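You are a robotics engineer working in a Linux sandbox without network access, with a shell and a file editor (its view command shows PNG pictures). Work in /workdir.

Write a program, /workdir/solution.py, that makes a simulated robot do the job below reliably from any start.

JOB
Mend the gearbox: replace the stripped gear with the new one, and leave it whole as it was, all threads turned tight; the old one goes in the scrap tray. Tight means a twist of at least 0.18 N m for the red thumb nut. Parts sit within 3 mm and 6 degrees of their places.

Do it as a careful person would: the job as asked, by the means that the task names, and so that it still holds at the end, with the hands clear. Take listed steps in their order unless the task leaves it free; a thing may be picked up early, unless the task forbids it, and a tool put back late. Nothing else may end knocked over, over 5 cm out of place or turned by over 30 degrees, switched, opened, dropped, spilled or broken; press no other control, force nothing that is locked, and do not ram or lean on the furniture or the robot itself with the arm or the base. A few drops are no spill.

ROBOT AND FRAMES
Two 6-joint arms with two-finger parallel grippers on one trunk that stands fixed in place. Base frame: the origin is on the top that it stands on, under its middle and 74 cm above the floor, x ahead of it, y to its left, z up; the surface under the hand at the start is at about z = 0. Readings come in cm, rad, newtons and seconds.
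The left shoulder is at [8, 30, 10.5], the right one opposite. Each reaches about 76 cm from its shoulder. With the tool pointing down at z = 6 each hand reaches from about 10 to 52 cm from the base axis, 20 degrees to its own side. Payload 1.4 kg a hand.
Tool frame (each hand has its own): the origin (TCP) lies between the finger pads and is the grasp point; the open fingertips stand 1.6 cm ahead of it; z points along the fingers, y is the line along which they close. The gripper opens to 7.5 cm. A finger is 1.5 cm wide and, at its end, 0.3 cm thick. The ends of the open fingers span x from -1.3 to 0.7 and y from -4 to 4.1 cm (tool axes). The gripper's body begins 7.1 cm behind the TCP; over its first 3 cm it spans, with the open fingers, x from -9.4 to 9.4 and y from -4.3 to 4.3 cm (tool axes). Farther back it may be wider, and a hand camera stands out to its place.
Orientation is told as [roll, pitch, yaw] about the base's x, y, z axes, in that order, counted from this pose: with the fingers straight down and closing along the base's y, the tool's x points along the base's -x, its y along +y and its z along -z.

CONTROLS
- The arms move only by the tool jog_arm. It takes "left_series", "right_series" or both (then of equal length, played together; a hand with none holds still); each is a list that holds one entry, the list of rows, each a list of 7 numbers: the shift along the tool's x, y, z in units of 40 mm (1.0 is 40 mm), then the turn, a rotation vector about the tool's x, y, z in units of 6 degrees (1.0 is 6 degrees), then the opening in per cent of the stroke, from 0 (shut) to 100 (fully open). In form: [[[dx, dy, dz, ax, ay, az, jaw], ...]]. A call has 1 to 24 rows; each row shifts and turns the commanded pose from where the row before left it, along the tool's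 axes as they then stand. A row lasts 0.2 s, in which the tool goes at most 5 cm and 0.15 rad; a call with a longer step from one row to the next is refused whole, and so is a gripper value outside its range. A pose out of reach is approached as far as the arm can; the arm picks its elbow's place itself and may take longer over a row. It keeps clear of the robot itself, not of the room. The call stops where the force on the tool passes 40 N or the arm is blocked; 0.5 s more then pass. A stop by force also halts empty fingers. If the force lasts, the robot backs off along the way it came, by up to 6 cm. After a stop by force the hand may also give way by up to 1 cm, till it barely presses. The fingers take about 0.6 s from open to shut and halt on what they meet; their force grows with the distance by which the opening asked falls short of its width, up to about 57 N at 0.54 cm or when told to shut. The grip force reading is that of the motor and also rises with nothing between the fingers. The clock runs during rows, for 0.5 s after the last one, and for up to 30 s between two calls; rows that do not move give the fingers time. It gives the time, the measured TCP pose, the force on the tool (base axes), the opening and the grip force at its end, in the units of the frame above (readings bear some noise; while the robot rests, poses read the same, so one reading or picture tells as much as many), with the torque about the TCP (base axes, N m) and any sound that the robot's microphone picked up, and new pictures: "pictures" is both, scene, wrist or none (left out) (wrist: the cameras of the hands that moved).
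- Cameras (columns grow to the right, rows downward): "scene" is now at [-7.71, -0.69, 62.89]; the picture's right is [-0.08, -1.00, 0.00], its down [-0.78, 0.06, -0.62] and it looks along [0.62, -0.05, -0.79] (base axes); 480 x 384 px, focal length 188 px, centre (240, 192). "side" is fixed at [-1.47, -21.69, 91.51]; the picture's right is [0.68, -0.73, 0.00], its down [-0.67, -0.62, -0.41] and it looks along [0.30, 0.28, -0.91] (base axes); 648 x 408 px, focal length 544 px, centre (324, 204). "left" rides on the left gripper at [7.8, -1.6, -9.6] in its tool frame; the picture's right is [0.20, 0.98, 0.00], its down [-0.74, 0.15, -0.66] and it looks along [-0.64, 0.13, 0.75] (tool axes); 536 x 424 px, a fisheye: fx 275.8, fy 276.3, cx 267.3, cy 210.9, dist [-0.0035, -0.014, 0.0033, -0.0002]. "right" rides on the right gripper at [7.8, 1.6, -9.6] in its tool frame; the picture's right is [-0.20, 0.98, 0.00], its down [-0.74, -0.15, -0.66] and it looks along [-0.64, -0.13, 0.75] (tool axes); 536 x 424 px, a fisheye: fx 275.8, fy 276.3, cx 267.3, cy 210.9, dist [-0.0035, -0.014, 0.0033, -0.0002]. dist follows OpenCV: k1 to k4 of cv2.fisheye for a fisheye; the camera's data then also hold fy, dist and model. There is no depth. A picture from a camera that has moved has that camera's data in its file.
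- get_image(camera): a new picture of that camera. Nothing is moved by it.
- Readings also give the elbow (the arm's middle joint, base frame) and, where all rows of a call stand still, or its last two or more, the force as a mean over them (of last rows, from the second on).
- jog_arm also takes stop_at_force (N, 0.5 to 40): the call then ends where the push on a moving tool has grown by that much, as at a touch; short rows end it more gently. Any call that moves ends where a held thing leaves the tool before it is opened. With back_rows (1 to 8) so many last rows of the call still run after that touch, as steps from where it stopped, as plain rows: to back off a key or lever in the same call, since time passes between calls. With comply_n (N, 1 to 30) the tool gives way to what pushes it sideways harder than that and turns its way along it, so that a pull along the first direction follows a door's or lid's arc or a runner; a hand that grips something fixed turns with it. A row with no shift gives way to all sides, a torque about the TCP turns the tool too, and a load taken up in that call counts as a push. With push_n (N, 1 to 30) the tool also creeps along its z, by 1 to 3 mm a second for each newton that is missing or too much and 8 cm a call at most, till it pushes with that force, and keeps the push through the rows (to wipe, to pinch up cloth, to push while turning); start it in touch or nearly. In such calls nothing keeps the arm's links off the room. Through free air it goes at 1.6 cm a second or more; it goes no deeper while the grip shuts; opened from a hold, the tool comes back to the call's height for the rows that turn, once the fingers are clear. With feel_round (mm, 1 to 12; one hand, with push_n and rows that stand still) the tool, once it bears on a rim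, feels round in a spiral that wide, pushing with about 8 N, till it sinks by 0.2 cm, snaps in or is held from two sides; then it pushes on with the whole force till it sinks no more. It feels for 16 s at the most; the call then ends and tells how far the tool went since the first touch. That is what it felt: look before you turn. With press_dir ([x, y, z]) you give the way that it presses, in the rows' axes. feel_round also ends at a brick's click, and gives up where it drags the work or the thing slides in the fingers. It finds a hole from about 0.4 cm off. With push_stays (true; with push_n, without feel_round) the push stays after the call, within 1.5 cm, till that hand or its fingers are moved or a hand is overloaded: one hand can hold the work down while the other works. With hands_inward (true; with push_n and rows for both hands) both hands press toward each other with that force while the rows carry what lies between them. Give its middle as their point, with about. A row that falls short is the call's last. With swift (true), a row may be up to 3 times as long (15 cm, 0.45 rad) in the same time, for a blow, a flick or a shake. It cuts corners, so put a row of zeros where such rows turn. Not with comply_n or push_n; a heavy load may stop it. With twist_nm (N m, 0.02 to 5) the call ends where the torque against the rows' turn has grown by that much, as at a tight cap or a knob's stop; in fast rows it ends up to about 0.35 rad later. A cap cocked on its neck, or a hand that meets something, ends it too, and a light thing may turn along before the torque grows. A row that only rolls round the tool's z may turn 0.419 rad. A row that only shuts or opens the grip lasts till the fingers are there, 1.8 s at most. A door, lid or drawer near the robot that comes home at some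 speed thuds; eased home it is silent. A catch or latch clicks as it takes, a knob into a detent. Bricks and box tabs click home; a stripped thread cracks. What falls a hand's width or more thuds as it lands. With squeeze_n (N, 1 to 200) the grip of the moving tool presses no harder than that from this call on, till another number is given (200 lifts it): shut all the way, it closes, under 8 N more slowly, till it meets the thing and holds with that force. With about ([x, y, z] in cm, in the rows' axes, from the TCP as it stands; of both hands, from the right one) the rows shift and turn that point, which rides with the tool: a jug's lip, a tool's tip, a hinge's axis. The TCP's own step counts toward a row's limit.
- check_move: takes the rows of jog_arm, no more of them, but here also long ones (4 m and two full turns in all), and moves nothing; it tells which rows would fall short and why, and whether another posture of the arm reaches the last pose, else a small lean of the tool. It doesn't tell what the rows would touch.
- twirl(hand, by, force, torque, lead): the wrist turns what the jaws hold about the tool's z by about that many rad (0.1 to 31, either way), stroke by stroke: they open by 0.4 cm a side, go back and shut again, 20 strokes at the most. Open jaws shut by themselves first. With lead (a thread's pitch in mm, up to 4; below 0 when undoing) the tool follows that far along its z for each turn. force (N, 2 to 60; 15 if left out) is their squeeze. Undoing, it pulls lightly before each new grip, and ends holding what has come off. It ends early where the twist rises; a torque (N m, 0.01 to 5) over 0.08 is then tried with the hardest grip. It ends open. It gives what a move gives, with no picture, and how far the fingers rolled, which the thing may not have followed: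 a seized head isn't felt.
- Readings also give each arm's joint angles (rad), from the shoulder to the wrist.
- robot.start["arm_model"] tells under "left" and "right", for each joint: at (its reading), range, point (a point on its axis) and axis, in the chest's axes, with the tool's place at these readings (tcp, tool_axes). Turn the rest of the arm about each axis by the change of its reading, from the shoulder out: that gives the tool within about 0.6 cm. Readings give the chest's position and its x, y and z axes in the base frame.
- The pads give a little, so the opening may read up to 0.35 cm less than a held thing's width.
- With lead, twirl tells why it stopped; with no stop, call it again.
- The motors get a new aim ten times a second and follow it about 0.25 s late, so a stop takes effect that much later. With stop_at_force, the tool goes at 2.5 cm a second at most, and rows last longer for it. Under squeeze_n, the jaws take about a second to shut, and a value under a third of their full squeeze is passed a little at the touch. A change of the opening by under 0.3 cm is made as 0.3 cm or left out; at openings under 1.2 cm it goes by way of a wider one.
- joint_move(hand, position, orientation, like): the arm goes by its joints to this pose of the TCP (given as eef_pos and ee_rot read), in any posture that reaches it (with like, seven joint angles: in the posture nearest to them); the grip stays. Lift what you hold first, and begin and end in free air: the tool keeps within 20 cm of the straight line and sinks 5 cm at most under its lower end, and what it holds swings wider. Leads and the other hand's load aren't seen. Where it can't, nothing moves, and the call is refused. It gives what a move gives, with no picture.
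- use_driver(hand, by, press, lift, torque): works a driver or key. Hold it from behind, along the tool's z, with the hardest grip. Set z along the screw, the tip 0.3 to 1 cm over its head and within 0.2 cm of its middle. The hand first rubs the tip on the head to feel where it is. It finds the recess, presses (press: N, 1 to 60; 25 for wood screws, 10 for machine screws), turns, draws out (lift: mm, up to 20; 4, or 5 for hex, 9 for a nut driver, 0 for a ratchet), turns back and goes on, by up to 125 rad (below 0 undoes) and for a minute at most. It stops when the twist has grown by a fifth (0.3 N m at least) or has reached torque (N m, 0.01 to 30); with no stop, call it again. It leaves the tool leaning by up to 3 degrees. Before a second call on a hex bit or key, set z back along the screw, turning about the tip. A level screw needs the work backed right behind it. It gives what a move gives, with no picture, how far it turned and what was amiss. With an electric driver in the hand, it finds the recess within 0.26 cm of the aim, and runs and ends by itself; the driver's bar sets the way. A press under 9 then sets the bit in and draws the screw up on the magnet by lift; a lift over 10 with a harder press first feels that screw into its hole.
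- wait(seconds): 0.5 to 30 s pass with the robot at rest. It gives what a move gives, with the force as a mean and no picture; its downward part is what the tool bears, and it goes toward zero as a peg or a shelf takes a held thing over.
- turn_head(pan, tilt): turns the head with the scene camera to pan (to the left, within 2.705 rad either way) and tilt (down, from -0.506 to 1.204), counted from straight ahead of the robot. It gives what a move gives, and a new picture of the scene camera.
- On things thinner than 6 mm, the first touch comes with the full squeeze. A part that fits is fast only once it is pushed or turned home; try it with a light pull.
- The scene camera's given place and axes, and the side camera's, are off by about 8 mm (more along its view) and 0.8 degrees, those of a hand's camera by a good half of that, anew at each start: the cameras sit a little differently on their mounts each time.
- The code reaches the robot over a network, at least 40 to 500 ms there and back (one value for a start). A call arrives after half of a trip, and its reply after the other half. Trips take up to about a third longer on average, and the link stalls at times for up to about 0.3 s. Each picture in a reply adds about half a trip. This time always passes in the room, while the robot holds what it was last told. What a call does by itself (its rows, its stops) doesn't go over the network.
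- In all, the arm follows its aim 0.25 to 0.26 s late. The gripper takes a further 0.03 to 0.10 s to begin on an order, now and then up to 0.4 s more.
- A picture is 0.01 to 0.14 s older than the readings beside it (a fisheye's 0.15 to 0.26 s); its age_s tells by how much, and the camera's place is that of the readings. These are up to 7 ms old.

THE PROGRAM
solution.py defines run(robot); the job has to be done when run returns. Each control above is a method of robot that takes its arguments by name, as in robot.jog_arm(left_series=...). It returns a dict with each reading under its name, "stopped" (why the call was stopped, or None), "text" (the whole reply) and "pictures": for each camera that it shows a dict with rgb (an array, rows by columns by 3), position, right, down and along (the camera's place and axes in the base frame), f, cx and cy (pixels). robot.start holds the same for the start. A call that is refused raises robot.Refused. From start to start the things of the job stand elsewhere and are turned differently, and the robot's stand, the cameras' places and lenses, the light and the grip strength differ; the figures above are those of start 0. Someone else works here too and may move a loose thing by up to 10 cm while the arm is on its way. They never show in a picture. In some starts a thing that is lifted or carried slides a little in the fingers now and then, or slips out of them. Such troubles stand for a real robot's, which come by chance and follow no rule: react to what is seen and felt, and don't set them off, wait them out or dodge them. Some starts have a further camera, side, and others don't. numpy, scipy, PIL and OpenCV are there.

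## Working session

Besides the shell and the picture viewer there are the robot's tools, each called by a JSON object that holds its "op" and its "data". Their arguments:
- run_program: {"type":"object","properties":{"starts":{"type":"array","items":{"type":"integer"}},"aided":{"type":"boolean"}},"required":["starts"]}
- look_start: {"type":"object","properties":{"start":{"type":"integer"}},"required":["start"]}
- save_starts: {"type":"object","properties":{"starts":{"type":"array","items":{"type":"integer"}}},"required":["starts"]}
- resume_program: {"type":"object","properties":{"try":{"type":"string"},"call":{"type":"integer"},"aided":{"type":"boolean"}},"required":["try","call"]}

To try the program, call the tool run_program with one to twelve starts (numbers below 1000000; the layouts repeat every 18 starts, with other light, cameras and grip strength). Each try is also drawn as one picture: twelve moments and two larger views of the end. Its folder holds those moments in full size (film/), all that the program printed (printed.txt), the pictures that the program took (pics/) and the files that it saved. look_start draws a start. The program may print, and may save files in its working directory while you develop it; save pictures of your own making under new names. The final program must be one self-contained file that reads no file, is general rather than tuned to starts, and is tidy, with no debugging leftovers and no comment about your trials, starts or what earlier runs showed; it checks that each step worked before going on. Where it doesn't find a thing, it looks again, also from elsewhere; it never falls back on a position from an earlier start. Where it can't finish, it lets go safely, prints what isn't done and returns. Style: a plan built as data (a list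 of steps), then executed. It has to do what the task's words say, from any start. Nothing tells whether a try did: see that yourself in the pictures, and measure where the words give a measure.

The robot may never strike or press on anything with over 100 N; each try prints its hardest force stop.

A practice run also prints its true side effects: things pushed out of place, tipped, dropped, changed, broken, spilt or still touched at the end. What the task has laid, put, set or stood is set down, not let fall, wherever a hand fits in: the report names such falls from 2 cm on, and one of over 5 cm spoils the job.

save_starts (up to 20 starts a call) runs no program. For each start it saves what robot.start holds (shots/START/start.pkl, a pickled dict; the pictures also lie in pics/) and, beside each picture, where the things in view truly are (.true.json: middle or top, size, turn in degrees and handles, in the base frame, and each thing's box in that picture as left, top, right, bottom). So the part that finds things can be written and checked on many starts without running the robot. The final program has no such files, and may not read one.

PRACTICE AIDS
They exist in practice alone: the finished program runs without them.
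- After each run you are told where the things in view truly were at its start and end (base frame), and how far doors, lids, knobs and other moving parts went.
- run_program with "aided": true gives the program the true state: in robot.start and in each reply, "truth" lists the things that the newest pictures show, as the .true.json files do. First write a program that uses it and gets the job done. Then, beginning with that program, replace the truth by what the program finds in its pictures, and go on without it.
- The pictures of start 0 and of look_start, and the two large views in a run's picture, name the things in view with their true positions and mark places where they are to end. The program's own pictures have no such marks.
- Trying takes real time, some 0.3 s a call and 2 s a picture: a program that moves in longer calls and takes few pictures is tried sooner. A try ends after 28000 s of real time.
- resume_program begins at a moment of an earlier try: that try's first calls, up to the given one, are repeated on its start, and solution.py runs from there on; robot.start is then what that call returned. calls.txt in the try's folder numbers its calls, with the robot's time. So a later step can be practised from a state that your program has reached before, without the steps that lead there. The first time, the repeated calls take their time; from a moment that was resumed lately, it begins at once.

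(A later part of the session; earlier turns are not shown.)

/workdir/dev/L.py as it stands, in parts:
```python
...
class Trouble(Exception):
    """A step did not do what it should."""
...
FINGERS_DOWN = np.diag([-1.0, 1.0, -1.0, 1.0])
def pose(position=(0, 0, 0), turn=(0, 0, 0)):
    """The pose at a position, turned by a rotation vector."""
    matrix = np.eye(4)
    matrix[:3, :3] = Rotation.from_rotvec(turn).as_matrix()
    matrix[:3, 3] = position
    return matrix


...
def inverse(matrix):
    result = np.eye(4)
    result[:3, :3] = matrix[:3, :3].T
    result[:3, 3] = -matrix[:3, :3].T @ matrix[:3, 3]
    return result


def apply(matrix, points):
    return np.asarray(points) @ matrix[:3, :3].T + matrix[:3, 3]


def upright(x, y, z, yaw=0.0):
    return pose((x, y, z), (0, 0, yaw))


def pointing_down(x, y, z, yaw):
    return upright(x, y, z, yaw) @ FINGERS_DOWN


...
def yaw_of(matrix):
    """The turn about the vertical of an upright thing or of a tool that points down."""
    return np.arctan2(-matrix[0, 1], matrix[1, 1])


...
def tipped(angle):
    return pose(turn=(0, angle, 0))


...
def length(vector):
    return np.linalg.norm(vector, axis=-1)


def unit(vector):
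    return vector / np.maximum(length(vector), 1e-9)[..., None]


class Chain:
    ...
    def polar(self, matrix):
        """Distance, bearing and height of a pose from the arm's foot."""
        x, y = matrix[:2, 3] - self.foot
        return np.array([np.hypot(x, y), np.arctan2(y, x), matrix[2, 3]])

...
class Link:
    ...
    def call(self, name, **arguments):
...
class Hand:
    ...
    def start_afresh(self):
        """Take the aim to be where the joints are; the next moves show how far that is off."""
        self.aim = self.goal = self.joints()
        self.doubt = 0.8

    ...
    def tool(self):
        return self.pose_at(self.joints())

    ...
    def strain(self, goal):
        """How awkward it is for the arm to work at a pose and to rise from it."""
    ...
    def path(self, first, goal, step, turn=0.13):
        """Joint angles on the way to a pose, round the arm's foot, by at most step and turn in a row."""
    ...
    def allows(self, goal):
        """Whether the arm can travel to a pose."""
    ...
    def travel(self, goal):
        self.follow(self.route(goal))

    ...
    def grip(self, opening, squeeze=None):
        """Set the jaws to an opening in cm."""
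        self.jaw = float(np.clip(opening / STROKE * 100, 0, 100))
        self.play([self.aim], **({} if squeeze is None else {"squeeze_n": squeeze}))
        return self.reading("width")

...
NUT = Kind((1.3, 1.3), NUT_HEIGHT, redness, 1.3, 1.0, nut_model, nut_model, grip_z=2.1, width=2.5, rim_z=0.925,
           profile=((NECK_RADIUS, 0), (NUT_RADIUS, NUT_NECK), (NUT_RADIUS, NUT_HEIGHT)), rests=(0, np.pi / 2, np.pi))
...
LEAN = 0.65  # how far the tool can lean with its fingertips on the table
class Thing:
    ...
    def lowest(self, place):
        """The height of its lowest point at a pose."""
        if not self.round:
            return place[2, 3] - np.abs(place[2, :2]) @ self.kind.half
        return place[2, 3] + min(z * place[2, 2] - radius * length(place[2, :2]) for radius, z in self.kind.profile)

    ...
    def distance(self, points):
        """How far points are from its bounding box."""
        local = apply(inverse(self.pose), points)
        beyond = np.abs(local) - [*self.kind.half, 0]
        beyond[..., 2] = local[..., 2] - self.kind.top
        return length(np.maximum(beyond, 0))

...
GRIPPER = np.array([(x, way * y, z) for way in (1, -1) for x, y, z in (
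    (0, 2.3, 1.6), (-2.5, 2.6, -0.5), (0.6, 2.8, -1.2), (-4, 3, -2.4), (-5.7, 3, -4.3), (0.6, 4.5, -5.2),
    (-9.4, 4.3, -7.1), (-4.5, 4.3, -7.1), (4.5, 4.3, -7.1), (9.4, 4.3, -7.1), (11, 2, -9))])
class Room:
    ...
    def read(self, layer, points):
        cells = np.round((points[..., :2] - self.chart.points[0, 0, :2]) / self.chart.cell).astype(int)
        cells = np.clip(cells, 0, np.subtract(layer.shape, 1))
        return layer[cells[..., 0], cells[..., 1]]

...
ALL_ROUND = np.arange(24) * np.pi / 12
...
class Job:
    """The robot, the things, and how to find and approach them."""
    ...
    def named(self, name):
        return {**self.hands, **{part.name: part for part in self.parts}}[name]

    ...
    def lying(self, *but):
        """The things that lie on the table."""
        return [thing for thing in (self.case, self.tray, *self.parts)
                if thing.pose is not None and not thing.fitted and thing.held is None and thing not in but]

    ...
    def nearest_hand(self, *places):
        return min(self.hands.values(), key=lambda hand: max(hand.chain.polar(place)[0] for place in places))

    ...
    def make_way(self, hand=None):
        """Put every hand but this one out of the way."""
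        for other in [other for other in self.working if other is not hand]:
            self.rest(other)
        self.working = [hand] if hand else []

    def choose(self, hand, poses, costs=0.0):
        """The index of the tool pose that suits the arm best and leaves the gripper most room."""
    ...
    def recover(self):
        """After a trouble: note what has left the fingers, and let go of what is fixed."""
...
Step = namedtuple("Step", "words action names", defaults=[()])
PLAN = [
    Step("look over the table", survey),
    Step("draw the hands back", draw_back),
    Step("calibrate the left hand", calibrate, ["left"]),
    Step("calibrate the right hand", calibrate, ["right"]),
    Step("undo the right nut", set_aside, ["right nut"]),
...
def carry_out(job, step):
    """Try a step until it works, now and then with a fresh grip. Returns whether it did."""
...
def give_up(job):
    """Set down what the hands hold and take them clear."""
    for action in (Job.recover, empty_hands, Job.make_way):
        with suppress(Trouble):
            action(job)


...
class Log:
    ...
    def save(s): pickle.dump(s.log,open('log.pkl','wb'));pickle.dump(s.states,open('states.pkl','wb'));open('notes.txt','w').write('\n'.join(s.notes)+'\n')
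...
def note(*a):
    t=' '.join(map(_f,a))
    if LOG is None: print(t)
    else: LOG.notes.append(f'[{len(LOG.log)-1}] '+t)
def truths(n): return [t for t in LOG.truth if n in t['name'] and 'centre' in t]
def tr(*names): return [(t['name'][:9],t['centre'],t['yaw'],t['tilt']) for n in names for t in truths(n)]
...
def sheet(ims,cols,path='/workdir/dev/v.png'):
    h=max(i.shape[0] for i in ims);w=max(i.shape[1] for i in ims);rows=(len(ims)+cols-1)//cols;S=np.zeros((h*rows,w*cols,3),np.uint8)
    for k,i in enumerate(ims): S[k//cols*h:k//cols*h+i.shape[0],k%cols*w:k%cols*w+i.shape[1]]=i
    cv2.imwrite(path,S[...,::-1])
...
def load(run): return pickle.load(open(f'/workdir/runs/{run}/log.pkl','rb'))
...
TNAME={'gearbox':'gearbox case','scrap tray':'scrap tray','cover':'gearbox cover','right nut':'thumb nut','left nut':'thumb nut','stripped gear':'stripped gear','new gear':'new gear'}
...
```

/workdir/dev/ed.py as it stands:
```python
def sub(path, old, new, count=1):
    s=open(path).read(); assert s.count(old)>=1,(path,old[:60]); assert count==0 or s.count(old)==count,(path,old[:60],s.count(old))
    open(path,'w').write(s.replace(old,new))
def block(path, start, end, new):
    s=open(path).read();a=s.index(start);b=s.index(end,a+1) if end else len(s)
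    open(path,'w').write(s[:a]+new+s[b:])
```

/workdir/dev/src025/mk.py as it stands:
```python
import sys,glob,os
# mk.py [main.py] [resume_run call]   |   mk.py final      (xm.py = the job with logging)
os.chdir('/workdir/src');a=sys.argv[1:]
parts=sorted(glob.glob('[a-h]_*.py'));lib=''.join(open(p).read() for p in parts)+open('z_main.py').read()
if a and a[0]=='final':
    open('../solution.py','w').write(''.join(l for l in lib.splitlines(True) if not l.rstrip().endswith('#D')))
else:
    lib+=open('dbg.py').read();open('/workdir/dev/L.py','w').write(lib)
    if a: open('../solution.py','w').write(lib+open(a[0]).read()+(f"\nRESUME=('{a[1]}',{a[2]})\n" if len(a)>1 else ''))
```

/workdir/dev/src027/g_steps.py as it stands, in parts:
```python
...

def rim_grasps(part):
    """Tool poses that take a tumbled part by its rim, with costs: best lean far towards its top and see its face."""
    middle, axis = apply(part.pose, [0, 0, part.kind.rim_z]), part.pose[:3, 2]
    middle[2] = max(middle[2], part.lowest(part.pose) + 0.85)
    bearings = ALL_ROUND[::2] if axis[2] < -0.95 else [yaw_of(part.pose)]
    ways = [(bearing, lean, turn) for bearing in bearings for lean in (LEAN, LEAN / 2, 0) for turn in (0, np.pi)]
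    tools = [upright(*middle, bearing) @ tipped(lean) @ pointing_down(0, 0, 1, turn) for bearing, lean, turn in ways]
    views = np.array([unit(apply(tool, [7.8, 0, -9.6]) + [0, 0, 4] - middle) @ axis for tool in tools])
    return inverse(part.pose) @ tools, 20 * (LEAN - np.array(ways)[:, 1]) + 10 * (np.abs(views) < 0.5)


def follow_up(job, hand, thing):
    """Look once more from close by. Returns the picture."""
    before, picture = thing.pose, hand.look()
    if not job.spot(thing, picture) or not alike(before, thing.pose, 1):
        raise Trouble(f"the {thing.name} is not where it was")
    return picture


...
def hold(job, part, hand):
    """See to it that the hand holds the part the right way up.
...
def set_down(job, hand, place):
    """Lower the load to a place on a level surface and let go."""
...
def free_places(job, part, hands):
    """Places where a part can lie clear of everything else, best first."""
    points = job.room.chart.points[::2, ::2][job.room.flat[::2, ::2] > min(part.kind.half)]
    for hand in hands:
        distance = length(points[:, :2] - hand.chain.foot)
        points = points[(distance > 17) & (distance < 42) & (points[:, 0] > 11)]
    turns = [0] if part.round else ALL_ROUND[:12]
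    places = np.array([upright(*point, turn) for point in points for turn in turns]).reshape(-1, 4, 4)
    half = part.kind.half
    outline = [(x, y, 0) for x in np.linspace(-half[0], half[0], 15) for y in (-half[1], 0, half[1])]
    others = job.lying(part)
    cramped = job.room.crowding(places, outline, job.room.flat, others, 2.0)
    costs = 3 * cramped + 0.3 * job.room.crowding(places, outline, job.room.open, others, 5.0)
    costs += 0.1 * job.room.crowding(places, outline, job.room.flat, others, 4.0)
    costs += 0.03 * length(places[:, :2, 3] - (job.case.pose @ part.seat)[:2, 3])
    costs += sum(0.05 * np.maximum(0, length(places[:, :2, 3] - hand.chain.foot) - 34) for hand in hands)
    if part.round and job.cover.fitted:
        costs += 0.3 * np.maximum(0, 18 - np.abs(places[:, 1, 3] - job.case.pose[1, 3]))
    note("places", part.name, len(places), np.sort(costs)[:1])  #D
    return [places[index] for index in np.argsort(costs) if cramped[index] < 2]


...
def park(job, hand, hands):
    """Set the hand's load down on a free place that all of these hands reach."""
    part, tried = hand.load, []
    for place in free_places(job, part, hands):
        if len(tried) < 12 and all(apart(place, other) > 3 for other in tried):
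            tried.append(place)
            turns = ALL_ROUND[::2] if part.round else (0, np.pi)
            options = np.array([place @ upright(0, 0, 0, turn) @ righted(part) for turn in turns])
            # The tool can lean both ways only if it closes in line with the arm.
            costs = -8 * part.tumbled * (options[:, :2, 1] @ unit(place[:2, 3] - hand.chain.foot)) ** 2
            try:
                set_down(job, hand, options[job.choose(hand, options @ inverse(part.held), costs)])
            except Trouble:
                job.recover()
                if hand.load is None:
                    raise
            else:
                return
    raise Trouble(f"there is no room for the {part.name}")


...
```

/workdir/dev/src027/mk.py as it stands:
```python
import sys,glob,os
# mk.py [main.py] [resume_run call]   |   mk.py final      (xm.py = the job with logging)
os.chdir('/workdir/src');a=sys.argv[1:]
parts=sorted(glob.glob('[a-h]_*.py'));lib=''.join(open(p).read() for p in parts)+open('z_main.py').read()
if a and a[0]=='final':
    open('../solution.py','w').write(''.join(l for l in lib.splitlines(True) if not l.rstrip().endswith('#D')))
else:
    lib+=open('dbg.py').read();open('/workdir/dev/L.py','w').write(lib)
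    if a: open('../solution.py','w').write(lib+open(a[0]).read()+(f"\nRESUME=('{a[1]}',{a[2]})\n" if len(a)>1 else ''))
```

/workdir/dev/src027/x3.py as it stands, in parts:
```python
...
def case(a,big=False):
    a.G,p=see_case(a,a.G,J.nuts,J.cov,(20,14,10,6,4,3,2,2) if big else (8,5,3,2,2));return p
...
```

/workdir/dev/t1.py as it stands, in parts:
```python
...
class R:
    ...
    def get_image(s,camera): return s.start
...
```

```bash
cd /workdir && for r in 028_start1 028_start3; do echo "--- $r"; grep -E 'DROP|END|TROUBLE|STOP|set down|seek|== ' runs/$r/notes.txt | cut -c1-150 | tail -n +5; done
```

```text
--- 028_start1
[44] == drop
[137] DROP right nut [34.02 -33.86 7.34] 1.14 [[[35.20 -34.70 1.10] 0]]
[139] == recover
[139] seek right nut [34.12 -33.88 0.00]
[164] set down right nut -0.00 [0.50 0.20 4.30]
[169] END True [[[35.30 -24.50 1.10] 0]] [[gearbox c [21.00 -3.20 3.20] -87.00 0] [blue spar [30.60 -31.10 0.50] -86.00 0]]
[169] == drop
[194] DROP right nut [33.12 -29.61 9.71] 0.98 [[[34.60 -34.00 1.10] 180]]
[196] == recover
[196] seek right nut [33.13 -29.60 0.00]
[227] set down right nut 0.02 [-0.80 -0.80 3.40]
[230] seek right nut [33.96 -25.52 1.66]
[255] set down right nut -0.13 [-0.60 -0.70 1.60]
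[258] seek right nut [34.00 -25.04 0.28]
[285] set down right nut -0.01 [-0.70 -0.50 4.90]
[290] END True [[[35.20 -24.50 1.10] 0]] [[gearbox c [21.00 -3.20 3.20] -87.00 0] [blue spar [30.60 -31.10 0.50] -86.00 0]]
[290] == drop
[311] DROP right nut [32.87 -33.71 7.73] 0.86 [[[33.60 -38.20 1.10] 180]]
[313] == recover
[313] seek right nut [32.85 -33.69 0.00]
[338] set down right nut 0.05 [-0.90 -1.10 3.60]
[341] seek right nut [33.94 -25.22 1.65]
[364] set down right nut -0.14 [-1.00 -0.30 4.60]
[367] seek right nut [34.26 -24.95 0.45]
[390] set down right nut -0.03 [1.40 -0.80 5.00]
[395] END True [[[35.30 -24.70 1.10] 0]] [[gearbox c [21.00 -3.20 3.20] -87.00 0] [blue spar [30.50 -31.10 0.50] -86.00 0]]
[395] == drop
[416] DROP right nut [32.92 -30.51 8.45] 0.80 [[[34.70 -27.20 1.70] 90]]
[418] == recover
[418] seek right nut [32.91 -30.48 0.00]
[430] TROUBLE the right hand cannot reach [ 33.4 -26.    3.9]
[430] == recover
[430] seek right nut [33.28 -28.57 1.59]
[456] set down right nut -0.11 [-0.30 -1.20 2.00]
[459] seek right nut [33.99 -25.17 0.30]
[485] set down right nut -0.04 [1.30 -0.20 5.00]
[490] END True [[[35.40 -24.60 1.10] 0]] [[gearbox c [21.00 -3.20 3.20] -87.00 0] [blue spar [30.50 -31.10 0.50] -86.00 0]]
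[490] == drop
[504] TROUBLE harness: no pose
[504] == drop
[512] DROP right nut [33.92 -34.05 8.65] 1.00 [[[34.70 -40.20 1.10] 180]]
[514] == recover
[514] seek right nut [33.96 -34.03 0.00]
[529] STOP right stopped in row 2 (right hand): the force on the tool passed its limit 
[529] TROUBLE the right hand was stopped in row 2 (right hand): the force on the tool passed its limit at 42 N (the readings are from after the stop);
[529] == recover
[529] seek right nut [32.87 -40.31 1.51]
[556] set down right nut -0.03 [-0.90 -0.40 2.60]
[559] seek right nut [33.90 -25.21 1.64]
[582] set down right nut -0.17 [-0.30 -0.70 2.70]
[585] seek right nut [33.97 -25.04 0.23]
[611] set down right nut -0.06 [0.00 -0.40 5.80]
[616] END True [[[35.30 -24.50 1.10] 0]] [[gearbox c [21.00 -3.20 3.20] -87.00 0] [blue spar [30.50 -31.10 0.50] -86.00 0]]
--- 028_start3
[44] == drop
[135] DROP right nut [26.90 -29.70 7.05] 0.88 [[[26.10 -37.80 1.70] 90]]
[137] == recover
[137] seek right nut [26.92 -29.75 0.00]
[147] TROUBLE the right hand cannot get to [ 26.8 -38.3   0.8]
[147] == recover
[147] seek right nut [26.79 -36.25 0.20]
[157] STOP right stopped in row 6 (right hand): the force on the tool passed its limit 
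[157] TROUBLE the right hand was stopped in row 6 (right hand): the force on the tool passed its limit at 40 N (the readings are from after the stop);
[157] == recover
[157] seek right nut [26.64 -35.99 0.94]
[184] set down right nut -0.07 [-0.50 -0.80 5.80]
[187] seek right nut [28.01 -22.91 1.23]
[211] set down right nut 0.04 [0.40 -1.00 7.30]
[214] seek right nut [28.10 -22.89 0.25]
[237] set down right nut 0.02 [0.90 0.10 7.20]
[242] END True [[[27.00 -23.80 1.10] 0]] [[gearbox c [25.00 -2.90 3.20] -86.00 0] [blue spar [22.80 -30.10 0.50] -88.00 0]]
[242] == drop
[257] TROUBLE harness: no pose
[257] == drop
[257] TROUBLE harness: no pose
[257] == drop
[263] set down right nut -0.01 [0.70 -0.90 7.20]
[288] DROP right nut [26.92 -29.79 8.32] 0.93 [[[26.50 -35.90 1.10] 180]]
[290] == recover
[290] seek right nut [26.93 -29.81 0.00]
[321] set down right nut 0.05 [-2.50 -2.80 10.90]
[324] seek right nut [28.75 -23.04 1.67]
[350] set down right nut -0.15 [0.20 -0.40 3.80]
[353] seek right nut [27.98 -22.92 1.14]
[377] set down right nut 0.15 [-0.20 -3.10 7.90]
[380] seek right nut [28.46 -22.92 0.43]
[404] set down right nut 0.04 [0.80 0.60 7.20]
[409] END True [[[26.90 -23.80 1.10] 0]] [[gearbox c [25.00 -2.90 3.20] -86.00 0] [blue spar [22.80 -30.10 0.50] -88.00 0]]
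[409] == drop
[430] DROP right nut [26.74 -32.49 8.70] 0.88 [[[25.30 -37.20 1.10] 0]]
[432] == recover
[432] seek right nut [26.74 -32.49 0.00]
[459] set down right nut 0.07 [-0.40 -0.30 7.00]
[464] END True [[[27.00 -23.80 1.10] 0]] [[gearbox c [25.00 -2.90 3.20] -86.00 0] [blue spar [22.80 -30.10 0.50] -88.00 0]]
[464] == drop
[487] DROP right nut [26.58 -34.47 7.76] 0.86 [[[24.60 -40.20 1.10] 180]]
[489] == recover
[489] seek right nut [26.56 -34.51 0.00]
[515] set down right nut -0.05 [-0.10 -3.50 3.70]
[518] seek right nut [27.99 -22.98 1.58]
[548] set down right nut -0.06 [-0.80 -0.60 2.70]
[551] seek right nut [27.92 -22.95 0.34]
[577] set down right nut 0.02 [1.20 0.50 8.20]
[582] END True [[[26.90 -23.90 1.10] 0]] [[gearbox c [25.00 -2.90 3.20] -86.00 0] [blue spar [22.80 -30.10 0.50] -88.00 0]]
[582] == drop
[596] TROUBLE harness: no pose
[596] == drop
[603] DROP right nut [25.81 -26.35 8.41] 0.86 [[[25.50 -27.40 1.70] 90]]
[605] == recover
[605] seek right nut [25.79 -26.40 0.00]
[633] set down right nut 0.18 [0.50 -0.90 10.10]
[636] seek right nut [28.08 -22.84 0.46]
[659] set down right nut 0.05 [-0.10 -0.10 6.30]
[664] END True [[[26.90 -23.80 1.10] 0]] [[gearbox c [25.00 -2.90 3.20] -86.00 0] [blue spar [22.80 -30.10 0.50] -88.00 0]]
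```

```bash
cd /workdir && grep -E '^\[(51[4-9]|52[0-9]|53[0-3])\]' runs/028_start1/notes.txt | grep -vE 'fit .* 0\.[0-5][0-9] \[' | cut -c1-170 | head -30; echo; grep -E '^\[(13[7-9]|14[0-9]|15[0-9]|16[0-2])\]' runs/028_start3/notes.txt | grep -vE 'fit .* 0\.[0-6][0-9] \[' | cut -c1-170 | head -50; cat dev/show.py
```

```text
[514] == recover
[514] seek right nut [33.96 -34.03 0.00]
[515] choose right [33.96 -34.03 12.00] -0.00 0.89 -0.14
[518] fit right nut 108 0.93 [33.31 -40.83 1.50 122.66 -130.21 2.57] e[-1.39 -0.63 1.10] tilt180 c108/0.93
[518] fit right nut 109 0.93 [33.31 -40.82 1.49 122.59 -129.63 3.94] e[-1.39 -0.62 1.09] tilt180 c109/0.93
[520] choose right [33.31 -41.45 1.75] -90.00 4.00 0.72
[523] fit right nut 103 0.98 [32.94 -40.27 1.68 122.60 -129.59 2.53] e[-1.76 -0.07 1.28] tilt180 c103/0.98
[526] fit right nut 101 0.94 [32.87 -40.31 1.53 122.78 -129.78 2.43] e[-1.83 -0.11 1.13] tilt180 c101/0.94
[526] fit right nut 108 0.90 [32.87 -40.30 1.58 122.16 -129.12 3.84] e[-1.83 -0.10 1.18] tilt180 c107/0.88
[529] STOP right stopped in row 2 (right hand): the force on the tool passed its limit 
[529] TROUBLE the right hand was stopped in row 2 (right hand): the force on the tool passed its limit at 42 N (the readings are from after the stop); the commanded pose 
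[529] == recover
[529] seek right nut [32.87 -40.31 1.51]
[530] choose right [32.87 -40.31 12.00] -60.00 4.00 0.59
[533] fit right nut 109 0.93 [33.27 -40.65 1.36 121.96 -128.85 3.44] e[-1.43 -0.45 0.96] tilt180 c109/0.93
[533] fit right nut 109 0.93 [33.27 -40.65 1.36 121.91 -128.84 3.60] e[-1.43 -0.45 0.96] tilt180 c109/0.93

[137] == recover
[137] seek right nut [26.92 -29.75 0.00]
[138] choose right [26.92 -29.75 12.00] -30.00 4.01 0.38
[142] fit right nut 70 0.77 [27.40 -37.39 0.16 6.62 -30.40 90.73] e[1.30 0.41 0.16] tilt90 c70/0.77
[144] choose right [26.88 -38.22 2.02] -90.46 4.00 0.58
[147] fit right nut 82 0.95 [26.79 -36.25 0.20 58.31 -56.88 77.04] e[0.69 1.55 0.20] tilt90 c82/0.95
[147] TROUBLE the right hand cannot get to [ 26.8 -38.3   0.8]
[147] == recover
[147] seek right nut [26.79 -36.25 0.20]
[148] choose right [26.79 -36.25 12.00] -60.00 4.00 0.56
[151] fit right nut 91 0.88 [26.99 -36.68 0.71 69.20 71.59 -66.22] e[0.89 1.12 0.71] tilt90 c91/0.88
[151] fit right nut 90 0.90 [26.99 -36.68 0.72 68.76 72.21 -66.40] e[0.89 1.12 0.72] tilt90 c90/0.90
[153] choose right [27.06 -38.21 1.48] -87.31 14.00 0.56
[156] fit right nut 78 0.78 [26.64 -35.99 0.94 69.76 72.20 -66.62] e[0.54 1.81 0.94] tilt90 c78/0.78
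[157] STOP right stopped in row 6 (right hand): the force on the tool passed its limit 
[157] TROUBLE the right hand was stopped in row 6 (right hand): the force on the tool passed its limit at 40 N (the readings are from after the stop); the commanded pose 
[157] == recover
[157] seek right nut [26.64 -35.99 0.94]
[158] choose right [26.64 -35.99 12.00] -60.00 4.00 0.57
[161] fit right nut 82 0.84 [26.99 -36.75 0.71 69.07 72.46 -66.16] e[0.89 1.05 0.71] tilt90 c82/0.84
[161] fit right nut 83 0.86 [26.99 -36.75 0.70 69.18 72.39 -66.06] e[0.89 1.05 0.70] tilt90 c83/0.86
from L import *
import sys,os
# show.py run cols idx[:x0,y0,x1,y1[,zoom]] ...
if os.path.exists('v.png'): os.remove('v.png')
L=pickle.load(open(f'/workdir/runs/{sys.argv[1]}/log.pkl','rb'));ims=[];has=[i for i,l in enumerate(L) if l[2].get('pictures')];c0=None
for a in sys.argv[3:]:
    i,*c=a.split(':');i=min(has,key=lambda j:abs(j-int(i)));im=list(L[i][2]['pictures'].values())[0]['rgb']
    c=c0=c if c!=[''] else c0
    if c:
        c=list(map(float,c[0].split(',')));z=c[4] if len(c)>4 else 1;c=list(map(int,c));im=cv2.resize(im[c[1]:c[3],c[0]:c[2]],None,fx=z,fy=z,interpolation=cv2.INTER_CUBIC)
    im=im.copy();cv2.putText(im,str(i),(3,14),0,.5,(255,255,0),1);ims.append(im)
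sheet(ims,int(sys.argv[2]))
```

```bash
cd /workdir/dev && python3 - <<'E'
from L import *
ims=[]
for run,idx,stop in (('028_start1',(523,526),529),('028_start3',(153,156),157)):
    L=load(run)
    for i in idx:
        j=min([k for k,l in enumerate(L) if 'dbg' in l[2]],key=lambda k:abs(k-i));ims.append(L[j][2]['pictures']['right']['rgb'])
    for k in range(stop-4,stop+2):
        o=L[k][2]
        if 'right_eef_pos' in o: print(run,k,L[k][0],o['right_eef_pos'],o['right_ee_rot'],o['right_force'],o['right_ft_torque'],o['right_width'])
sheet(ims,2)
E
```

```text
028_start1 525 wait [34.93, -41.72, 9.1] [0.094, 0.662, -1.555] [3.8, -3.5, 28.0] [-2.48, 1.11, 0.54] 3.85
028_start1 527 jog_arm [34.87, -41.72, 8.99] [0.087, 0.665, -1.555] [3.8, -3.1, 30.2] [-2.7, 1.23, 0.56] 3.82
028_start1 528 jog_arm [34.82, -41.74, 8.73] [0.077, 0.67, -1.56] [6.3, -4.4, 34.3] [-3.09, 1.43, 0.6] 3.82
028_start1 529 jog_arm [34.91, -41.41, 9.72] [0.073, 0.684, -1.579] [0.3, 0.3, 1.4] [0.03, -0.01, -0.04] 3.89
028_start3 154 jog_arm [26.38, -39.05, 11.3] [0.15, 0.611, -1.429] [0.3, 0.4, 0.4] [-0.03, 0.03, -0.03] 4.0
028_start3 155 wait [26.33, -39.07, 11.33] [0.148, 0.613, -1.433] [0.3, 0.7, -0.2] [-0.03, 0.02, 0.02] 4.0
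028_start3 157 jog_arm [26.2, -38.89, 9.45] [0.093, 0.66, -1.49] [0.1, -0.4, -0.3] [0.04, 0.02, -0.01] 4.0
```

View /workdir/dev/v.png

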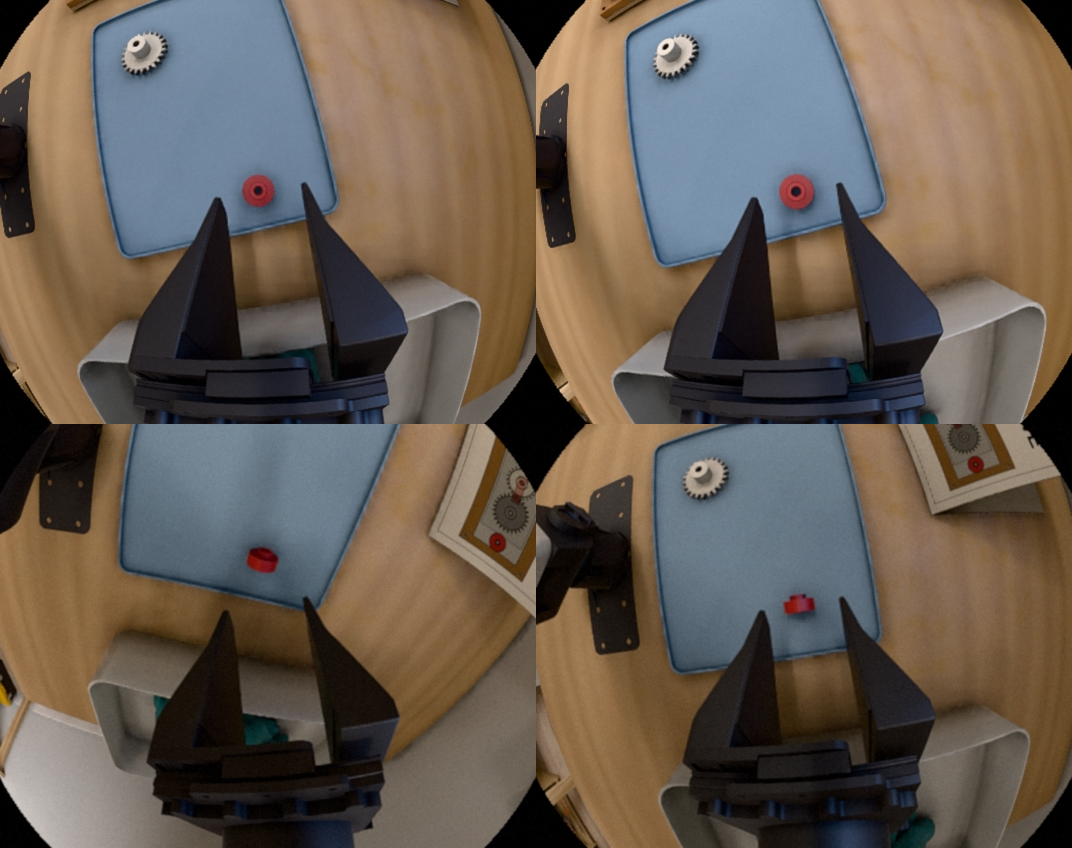

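```bash
cd /workdir && python3 - <<'E'
import sys; sys.path.insert(0,'dev')
from ed import *
block('src/g_steps.py','def rim_grasps(part):','def follow_up(','''def leaning_cost(job, tools):
    """A cost for leaning the tool where its body may come down on something."""
    crowding = job.room.crowding(tools, GRIPPER, job.room.open, job.lying(job.holder_load), 2.0)
    return 10 * length(tools[:, :2, 2]) * crowding


def rim_grasps(job, part):
    """Tool poses that take a tumbled part by its rim, with costs: best lean far towards its top and see its face."""
    middle, axis = apply(part.pose, [0, 0, part.kind.rim_z]), part.pose[:3, 2]
    middle[2] = max(middle[2], part.lowest(part.pose) + 0.85)
    bearings = ALL_ROUND[::2] if axis[2] < -0.95 else [yaw_of(part.pose)]
    ways = np.array([(bearing, lean, turn) for bearing in bearings for lean in (LEAN, 0) for turn in (0, np.pi)])
    tools = np.array([upright(*middle, bearing) @ tipped(lean) @ pointing_down(0, 0, 1, turn)
                      for bearing, lean, turn in ways])
    views = np.array([unit(apply(tool, [7.8, 0, -9.6]) + [0, 0, 4] - middle) @ axis for tool in tools])
    costs = 20 * (LEAN - ways[:, 1]) + 10 * (np.abs(views) < 0.5) + leaning_cost(job, part, tools)
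    return inverse(part.pose) @ tools, costs


''')
sub('src/g_steps.py','def leaning_cost(job, tools):','def leaning_cost(job, part, tools):')
sub('src/g_steps.py','job.lying(job.holder_load)','job.lying(part)')
sub('src/g_steps.py','rim_grasps(part)','rim_grasps(job, part)')
sub('src/g_steps.py','''job.room.open, others, 5.0)''','''job.room.open, others, 12 if part.tumbled else 5)''')
sub('src/g_steps.py','''            # The tool can lean both ways only if it closes in line with the arm.
            costs = -8 * part.tumbled * (options[:, :2, 1] @ unit(place[:2, 3] - hand.chain.foot)) ** 2
            try:
                set_down(job, hand, options[job.choose(hand, options @ inverse(part.held), costs)])
''','''            tools = options @ inverse(part.held)
            # The tool can lean both ways only if it closes in line with the arm.
            in_line = tools[:, :2, 1] @ unit(place[:2, 3] - hand.chain.foot)
            costs = part.tumbled * (leaning_cost(job, part, tools) - 8 * in_line ** 2)
            try:
                set_down(job, hand, options[job.choose(hand, tools, costs)])
''')
E
cat > src/xn.py <<'E'
# harness: let a nut fall with a tilt over random places, several times, and have it put back upright
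import random
RNG=random.Random()
def where(part): return [(t['centre'],t['tilt']) for t in truths(TNAME[part.name]) if t['centre'][2]<6 or part.kind is not NUT]
def drop(job,part):
    hand=job.nearest_hand(job.where(part));hold(job,part,hand);park_at=[p for p in free_places(job,NUTLIKE(job,part),[hand])]
    for _ in range(200):
        u=RNG.random();a=job.case.pose[:2,3];b=RNG.choice(park_at[:300])[:2,3];xy=b if u<.5 else a+(b-a)*RNG.uniform(.3,1);place=upright(*xy,0)
        bearing=hand.chain.polar(place)[1];lean=RNG.uniform(*LEANS_AT)
        p=upright(*place[:2,3],RNG.uniform(*HEIGHT),bearing+RNG.choice((1,-1))*np.pi/2)@tipped(RNG.choice((1,-1))*lean)@FINGERS_DOWN
        if hand.strain(p)<15 and min(t.distance(apply(p,GRIPPER)).min() for t in job.lying())>2 and apply(p,GRIPPER)[:,2].min()>(4 if job.room.read(job.room.open,apply(p,GRIPPER)).min()>2 else 10) and hand.allows(p): break
    else: raise Trouble('harness: no pose')
    hand.travel(p);at=(hand.tool()@part.held)[:3,3]
    hand.grip(part.width+1);hand.grip(0);hand.link.call('wait',seconds=1.5);hand.link.call('get_image',camera='scene')
    note('DROP',part.name,at,lean,where(part));hand.start_afresh();job.recover()
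def NUTLIKE(job,part): return part
LEANS_AT=(.5,1.1);HEIGHT=(8,12)
def run(robot):
    r=Log(robot);RNG.seed(int(r.start['pictures']['scene']['rgb'].sum()));job=Job(r)
    try:
        for step in PLAN[:4]: assert carry_out(job,step)
        for name in NAMES:
            part=job.named(name)
            if not carry_out(job,Step('drop',drop,[name])): break
            ok=carry_out(job,Step('recover',set_aside,[name]));job.make_way();r.get_image(camera='scene');note('END',ok,where(part),tr('gearbox case','blue spares'))
            if not ok: break
        give_up(job)
    finally: r.save()
NAMES=['left nut']*4+['right nut']*3
E
python3 src/mk.py xn.py && python3 -c "import solution"
```

```text
(no output)
```

{"op": "run_program", "data": {"starts": [12,5,8], "aided": true}}

```text
start 12: the program ran to its end; ended at 1843 s after 1153 calls; force stops 0; side effects: none; picture: runs/029_start12/film.png
truly, at the start (base frame, cm): gearbox case middle [33.3, -1.0, 3.2], turned -74.0 degrees; small gear middle [32.0, 3.6, 3.9], turned -74.0 degrees; large gear middle [34.4, -4.6, 3.9], turned -74.0 degrees; new gear middle [23.5, -23.5, 1.6], turned -72.0 degrees; gearbox cover middle [33.3, -1.0, 6.4], turned -74.0 degrees; red thumb nut middle [31.0, 7.0, 6.4], turned -74.0 degrees; red thumb nut middle [35.7, -9.1, 6.4], turned -74.0 degrees; stripped gear middle [33.1, 0.2, 3.9], turned -65.0 degrees; scrap tray top [31.6, 21.2, 0.4], turned -105.0 degrees; scrap tray middle [31.6, 21.2, 1.6], turned -105.0 degrees; blue spares tray middle [28.5, -28.7, 0.5], turned -80.0 degrees; green plug middle [26.0, 43.2, 0.7], turned 180.0 degrees; gearbox leaflet middle [56.3, -13.7, 13.3], turned -91.0 degrees; blue plug middle [20.7, 43.4, 0.7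], turned -180.0 degrees; yellow plug middle [15.5, 43.2, 0.7], turned 180.0 degrees; shirt basket middle [34.0, -63.2, 4.0], turned 180.0 degrees
truly, at the end (base frame, cm): gearbox case middle [33.3, -1.0, 3.2], turned -74.0 degrees; small gear middle [32.0, 3.6, 3.9], turned -74.0 degrees; large gear middle [34.4, -4.5, 3.9], turned -74.0 degrees; new gear middle [23.5, -23.5, 1.6], turned -72.0 degrees; gearbox cover middle [33.3, -1.0, 6.4], turned -74.0 degrees; red thumb nut middle [32.5, -26.1, 1.1], turned -5.0 degrees; red thumb nut middle [26.4, -31.9, 1.1], turned -56.0 degrees; stripped gear middle [33.1, 0.2, 3.9], turned -65.0 degrees; scrap tray top [31.6, 21.2, 0.4], turned -105.0 degrees; blue spares tray middle [28.5, -28.7, 0.5], turned -80.0 degrees; scrap tray middle [31.6, 21.2, 1.6], turned -105.0 degrees; green plug middle [26.0, 43.2, 0.7], turned 180.0 degrees; blue plug middle [20.7, 43.4, 0.7], turned -180.0 degrees; yellow plug middle [15.5, 43.2, 0.7], turned 180.0 degrees; gearbox leaflet middle [56.3, -13.7, 13.3], turned -91.0 degrees; teal club t-shirt middle [33.1, -64.2, 3.9], its own corners (two of the hem, then the upper outer ends) [[41.2, -64.7, 0.6], [33.6, -66.5, 0.5], [31.5, -54.4, 0.5], [39.2, -71.5, 0.7]], the middle of its top edge [23.9, -58.9, 0.6], 17% lying open
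Attempt 1 to recover failed: the left nut does not get the right way up.
Attempt 2 to recover failed: the left nut does not get the right way up.
Attempt 1 to recover failed: the right hand cannot get to [ 22.  -13.8   1.1].

start 5: the program ran to its end; ended at 1588 s after 902 calls; force stops 0; side effects: none; picture: runs/029_start5/film.png
truly, at the start (base frame, cm): gearbox case middle [30.6, 0.4, 3.2], turned -115.0 degrees; small gear middle [32.6, 4.7, 3.9], turned -115.0 degrees; large gear middle [29.0, -3.0, 3.9], turned -115.0 degrees; new gear middle [26.1, -20.0, 1.6], turned -83.0 degrees; gearbox cover middle [30.6, 0.4, 6.4], turned -115.0 degrees; red thumb nut middle [34.1, 8.0, 6.4], turned -115.0 degrees; red thumb nut middle [27.0, -7.3, 6.4], turned -115.0 degrees; stripped gear middle [31.2, 1.4, 3.9], turned -107.0 degrees; scrap tray top [28.3, 24.3, 0.4], turned -115.0 degrees; blue spares tray middle [30.0, -26.2, 0.5], turned -92.0 degrees; scrap tray middle [28.3, 24.3, 1.6], turned -115.0 degrees; green plug middle [26.0, 48.2, 0.7], turned 180.0 degrees; blue plug middle [20.7, 48.4, 0.7], turned -180.0 degrees; shirt basket middle [34.0, -58.2, 4.0], turned 180.0 degrees; teal club t-shirt middle [33.1, -59.2, 3.9], its own corners (two of the hem, then the upper outer ends) [[41.2, -59.7, 0.6], [33.6, -61.5, 0.5], [31.5, -49.4, 0.5], [39.2, -66.5, 0.7]], the middle of its top edge [23.9, -53.9, 0.6], 17% lying open; yellow plug middle [15.5, 48.2, 0.7], turned 180.0 degrees
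truly, at the end (base frame, cm): gearbox case middle [30.6, 0.4, 3.2], turned -115.0 degrees; small gear middle [32.7, 4.7, 3.9], turned -115.0 degrees; large gear middle [29.1, -3.0, 3.9], turned -115.0 degrees; new gear middle [26.1, -20.0, 1.6], turned -83.0 degrees; gearbox cover middle [30.6, 0.4, 6.4], turned -115.0 degrees; red thumb nut middle [40.7, 18.4, 0.7], turned -62.0 degrees; red thumb nut middle [34.8, -19.3, 1.1], turned 105.0 degrees; stripped gear middle [31.2, 1.4, 3.9], turned -107.0 degrees; scrap tray top [28.3, 24.3, 0.4], turned -115.0 degrees; scrap tray middle [28.3, 24.3, 1.6], turned -115.0 degrees; blue spares tray middle [30.0, -26.2, 0.5], turned -92.0 degrees; green plug middle [26.0, 48.2, 0.7], turned 180.0 degrees; teal club t-shirt middle [33.1, -59.2, 3.9], its own corners (two of the hem, then the upper outer ends) [[41.2, -59.7, 0.6], [33.6, -61.5, 0.5], [31.5, -49.4, 0.5], [39.2, -66.5, 0.7]], the middle of its top edge [23.9, -53.9, 0.6], 17% lying open; shirt basket middle [34.0, -58.2, 4.0], turned 180.0 degrees; gearbox leaflet middle [57.0, -0.8, 13.3], turned -93.0 degrees
Attempt 1 to recover failed: the left hand cannot get to [57.5 -6.5  0.4].

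start 8: the program ran to its end; ended at 2397 s after 1221 calls; force stops 0; side effects: none; picture: runs/029_start8/film.png
truly, at the start (base frame, cm): gearbox case middle [33.3, -4.0, 3.2], turned -82.0 degrees; small gear middle [32.7, 0.8, 3.9], turned -82.0 degrees; large gear middle [33.8, -7.6, 3.9], turned -82.0 degrees; new gear middle [23.6, -28.9, 1.6], turned -86.0 degrees; gearbox cover middle [33.3, -4.0, 6.4], turned -82.0 degrees; red thumb nut middle [32.2, 4.3, 6.4], turned -82.0 degrees; red thumb nut middle [34.4, -12.3, 6.4], turned -82.0 degrees; stripped gear middle [33.3, -2.8, 3.9], turned -74.0 degrees; scrap tray top [27.9, 17.8, 0.4], turned -96.0 degrees; blue spares tray middle [27.1, -35.2, 0.5], turned -94.0 degrees; scrap tray middle [27.9, 17.8, 1.6], turned -96.0 degrees; green plug middle [26.0, 43.2, 0.7], turned 180.0 degrees; blue plug middle [20.7, 43.4, 0.7], turned -180.0 degrees; gearbox leaflet middle [53.2, -3.9, 13.3], turned -89.0 degrees; shirt basket middle [34.0, -63.2, 4.0], turned 180.0 degrees; teal club t-shirt middle [33.1, -64.2, 3.9], its own corners (two of the hem, then the upper outer ends) [[41.2, -64.7, 0.6], [33.6, -66.5, 0.5], [31.5, -54.4, 0.5], [39.2, -71.5, 0.7]], the middle of its top edge [23.9, -58.9, 0.6], 17% lying open
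truly, at the end (base frame, cm): gearbox case middle [33.5, -3.7, 3.2], turned -85.0 degrees; small gear middle [33.1, 1.1, 3.9], turned -85.0 degrees; large gear middle [33.8, -7.4, 3.9], turned -85.0 degrees; new gear middle [23.7, -28.8, 1.6], turned -86.0 degrees; gearbox cover middle [33.6, -3.7, 6.4], turned -85.0 degrees; red thumb nut middle [15.1, 13.9, 0.7], turned -62.0 degrees; red thumb nut middle [32.5, -28.6, 1.1], turned 30.0 degrees; stripped gear middle [33.5, -2.5, 3.9], turned -77.0 degrees; scrap tray top [27.9, 17.8, 0.4], turned -96.0 degrees; blue spares tray middle [27.2, -35.1, 0.5], turned -94.0 degrees; scrap tray middle [27.9, 17.8, 1.6], turned -96.0 degrees; green plug middle [26.0, 43.2, 0.7], turned 180.0 degrees; blue plug middle [20.7, 43.4, 0.7], turned -180.0 degrees; shirt basket middle [34.0, -63.2, 4.0], turned 180.0 degrees; teal club t-shirt middle [33.1, -64.2, 3.9], its own corners (two of the hem, then the upper outer ends) [[41.2, -64.7, 0.6], [33.6, -66.5, 0.5], [31.5, -54.4, 0.5], [39.2, -71.5, 0.7]], the middle of its top edge [23.9, -58.9, 0.6], 17% lying open; gearbox leaflet middle [53.8, -2.3, 13.3], turned -88.0 degrees
Attempt 1 to recover failed: the fingers do not get down beside the left nut.
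Attempt 2 to recover failed: the right hand cannot get to [18.5 -9.5  0.6].
Attempt 1 to recover failed: the left nut is not where it was.
Attempt 1 to recover failed: the left hand cannot get to [26.5 -1.9  1.3].
Attempt 2 to recover failed: the fingers do not get down beside the right nut.
Attempt 3 to recover failed: the fingers do not get down beside the right nut.
Attempt 4 to recover failed: the fingers do not get down beside the right nut.
Attempt 5 to recover failed: the right hand cannot get to [ 18.2 -10.4   0.6].
Attempt 1 to recover failed: the fingers do not get down beside the right nut.
Attempt 2 to recover failed: the fingers do not get down beside the right nut.
Attempt 3 to recover failed: the fingers do not get down beside the right nut.
Attempt 4 to recover failed: the right nut is not where it was.
Attempt 5 to recover failed: the fingers do not get down beside the right nut.
```

```bash
cd /workdir; for r in 029_start12 029_start5 029_start8; do echo "--- $r"; grep -E 'DROP|END|TROUBLE|STOP|seek' runs/$r/notes.txt | sed -E 's/ \[\[gearbox c.*//; s/(left|right) nut //' | cut -c1-100 | awk '/seek/{printf "%s s%s%s%s ", $1,$3,$4,$5; next}{print "\n"$0}' | grep -v '^$' | cut -c1-420; done
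```

```text
--- 029_start12
[131] DROP [23.85 4.36 9.52] 0.87 [[[21.70 7.80 0.70] 0]]
[133] s[23.874.400.00] 
[163] END True [[[17.00 16.60 0.70] 0]]
[183] DROP [16.61 11.25 8.68] 0.59 [[[12.30 8.90 0.70] 180]]
[185] s[16.5911.180.00] [216] s[15.07-8.801.65] [250] s[15.17-9.111.40] [282] s[15.10-9.001.47] [314] s[15.03-8.931.47] [342] s[14.98-8.941.50] 
[374] TROUBLE the does not get the right way up
[374] s[14.97-9.051.52] [405] s[14.90-8.921.34] [435] s[14.96-9.021.27] [464] s[15.04-9.021.25] [491] s[15.07-9.151.27] [517] s[15.03-9.181.30] 
[543] TROUBLE the does not get the right way up
[543] s[15.05-9.031.26] [569] s[14.96-8.961.19] [596] s[15.02-8.971.34] [626] s[14.98-8.840.89] 
[655] END True [[[32.60 -25.70 1.10] 0]]
[675] DROP [24.50 -10.08 7.31] 0.66 [[[26.70 -15.00 0.70] 0]]
[677] s[24.51-10.090.00] 
[709] END True [[[32.70 -25.60 1.10] 0]]
[732] DROP [22.20 -7.02 9.55] 0.62 [[[24.30 -12.80 1.30] 90]]
[734] s[22.18-6.990.00] [740] s[33.80-1.002.72] [749] s[22.98-13.65-0.05] 
[753] TROUBLE the right hand cannot get to [ 22.  -13.8   1.1]
[753] s[23.60-12.450.97] [781] s[15.13-8.980.69] 
[809] END True [[[32.50 -25.90 1.10] 0]]
[900] DROP [32.06 -23.87 9.75] 0.64 [[[32.50 -26.00 1.10] 0] [[33.80 -23.80 1.30] 32]]
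[902] s[31.94-23.980.00] 
[935] END True [[[32.50 -26.10 1.10] 0] [[26.60 -32.00 1.10] 0]]
[955] DROP [28.65 -15.79 9.65] 0.93 [[[32.50 -26.10 1.10] 0] [[27.50 -13.00 0.70] 0]]
[957] s[28.66-15.780.00] 
[989] END True [[[32.50 -26.10 1.10] 0] [[26.60 -32.00 1.10] 0]]
[1010] DROP [23.95 -12.01 7.01] 0.68 [[[32.50 -26.10 1.10] 0] [[26.70 -13.50 0.70] 180]]
[1012] s[23.98-12.070.00] [1042] s[15.15-8.721.76] [1069] s[14.92-8.991.40] [1095] s[15.08-8.951.21] [1123] s[15.02-8.940.65] 
[1153] END True [[[32.50 -26.10 1.10] 0] [[26.40 -31.90 1.10] 0]]
--- 029_start5
[134] DROP [31.57 32.36 9.62] 1.05 [[[32.00 37.10 0.70] 180]]
[136] s[31.5832.370.00] [162] s[15.308.861.59] [191] s[15.068.770.15] 
[221] END True [[[40.70 18.40 0.70] 0]]
[243] DROP [37.05 31.75 9.86] 0.66 [[[37.70 18.70 0.70] 180]]
[245] s[36.9831.770.00] [272] s[14.888.951.73] [300] s[15.049.030.42] 
[328] END True [[[40.70 18.30 0.70] 0]]
[349] DROP [35.86 34.15 7.65] 0.74 [[[35.60 42.40 0.70] 0]]
[351] s[35.8234.200.00] 
[383] END True [[[40.70 18.10 0.70] 0]]
[407] DROP [36.67 17.00 7.70] 0.55 [[[37.20 17.40 0.70] 0]]
[409] s[36.6717.000.00] 
[439] END True [[[40.70 18.40 0.70] 0]]
[527] DROP [15.50 -10.95 8.70] 1.04 [[[40.70 18.40 0.70] 0] [[11.60 -7.00 0.70] 180]]
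[529] s[15.49-10.920.00] [558] s[14.928.942.31] [590] s[14.789.061.49] [621] s[14.829.121.05] 
[653] END True [[[40.70 18.40 0.70] 0] [[34.90 -19.40 1.10] 0]]
[673] DROP [34.04 -25.34 8.62] 0.50 [[[40.70 18.40 0.70] 0] [[33.20 -27.90 1.10] 0]]
[675] s[33.97-25.330.00] 
[704] END True [[[40.70 18.40 0.70] 0] [[34.60 -19.20 1.10] 0]]
[723] DROP [37.37 -9.05 9.93] 0.54 [[[40.70 18.40 0.70] 0] [[42.20 3.30 0.70] 180]]
[725] s[37.37-9.020.00] 
[736] TROUBLE the left hand cannot get to [57.5 -6.5  0.4]
[736] s[57.71-6.86-0.06] [743] s[41.002.600.20] [774] s[14.828.281.74] [806] s[14.839.052.35] [838] s[14.939.161.46] [871] s[15.018.931.05] 
[902] END True [[[40.70 18.40 0.70] 0] [[34.80 -19.30 1.10] 0]]
--- 029_start8
[133] DROP [12.68 13.87 9.77] 0.67 [[[8.70 11.30 1.30] 90]]
[135] s[12.6713.880.00] [164] s[16.89-8.971.43] 
[188] TROUBLE the fingers do not get down beside the left nut
[188] s[16.87-9.131.09] [220] s[17.08-9.001.01] [247] s[16.86-8.921.04] [274] s[16.96-9.071.04] 
[283] TROUBLE the right hand cannot get to [18.5 -9.5  0.6]
[283] s[16.98-8.861.59] [319] s[16.99-8.990.02] 
[349] END True [[[32.50 -28.50 1.10] 0]]
[370] DROP [26.42 -10.05 9.12] 0.66 [[[21.90 -7.30 0.70] 180]]
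[372] s[26.39-10.020.00] [403] s[16.85-9.171.07] 
[416] TROUBLE the is not where it was
[416] s[18.00-9.13-0.09] [444] s[16.99-8.991.10] [478] s[16.97-8.89-0.01] 
[507] END True [[[32.50 -28.50 1.10] 0]]
[528] DROP [24.16 4.48 7.79] 0.67 [[[21.80 4.30 0.70] 0]]
[530] s[24.184.510.00] 
[567] END True [[[15.20 14.00 0.70] 0]]
[589] DROP [17.30 6.72 7.70] 0.59 [[[16.70 5.70 0.70] 0]]
[591] s[17.296.690.00] 
[621] END True [[[15.10 13.90 0.70] 0]]
[708] DROP [17.29 5.71 10.30] 0.67 [[[15.10 13.90 0.70] 0] [[24.70 -1.50 1.30] 90]]
[710] s[17.265.740.00] 
[729] TROUBLE the left hand cannot get to [26.5 -1.9  1.3]
[729] s[24.94-0.481.19] 
[746] TROUBLE the fingers do not get down beside the right nut
[746] s[24.94-0.441.09] 
[760] TROUBLE the fingers do not get down beside the right nut
[760] s[24.95-0.441.10] 
[775] TROUBLE the fingers do not get down beside the right nut
[775] s[24.95-0.451.06] [802] s[16.98-9.131.15] [829] s[16.93-8.951.24] 
[839] TROUBLE the right hand cannot get to [ 18.2 -10.4   0.6]
[839] s[16.69-9.781.57] [868] s[16.90-8.931.01] [903] s[16.98-8.820.05] 
[935] END True [[[15.10 13.90 0.70] 0] [[32.60 -28.50 1.10] 0]]
[955] DROP [31.30 -22.46 7.19] 0.53 [[[15.10 13.90 0.70] 0] [[42.10 -24.80 0.70] 0]]
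[957] s[31.23-22.500.00] [964] s[42.40-23.400.20] 
[996] END True [[[15.10 13.90 0.70] 0] [[32.40 -28.20 1.10] 0]]
[1018] DROP [34.75 -12.50 9.62] 0.71 [[[15.10 13.90 0.70] 0] [[34.60 -22.00 1.20] 153]]
[1020] s[34.81-12.500.00] 
[1036] TROUBLE the fingers do not get down beside the right nut
[1036] s[34.88-21.041.32] 
[1053] TROUBLE the fingers do not get down beside the right nut
[1053] s[34.94-21.031.31] 
[1070] TROUBLE the fingers do not get down beside the right nut
[1070] s[34.93-20.981.37] 
[1083] TROUBLE the is not where it was
[1083] s[35.27-20.891.33] 
[1099] TROUBLE the fingers do not get down beside the right nut
[1099] s[34.95-20.961.33] [1132] s[16.79-9.161.50] [1158] s[16.87-9.011.06] [1192] s[16.85-8.990.01] 
[1221] END True [[[15.10 13.90 0.70] 0] [[32.50 -28.60 1.10] 0]]
```

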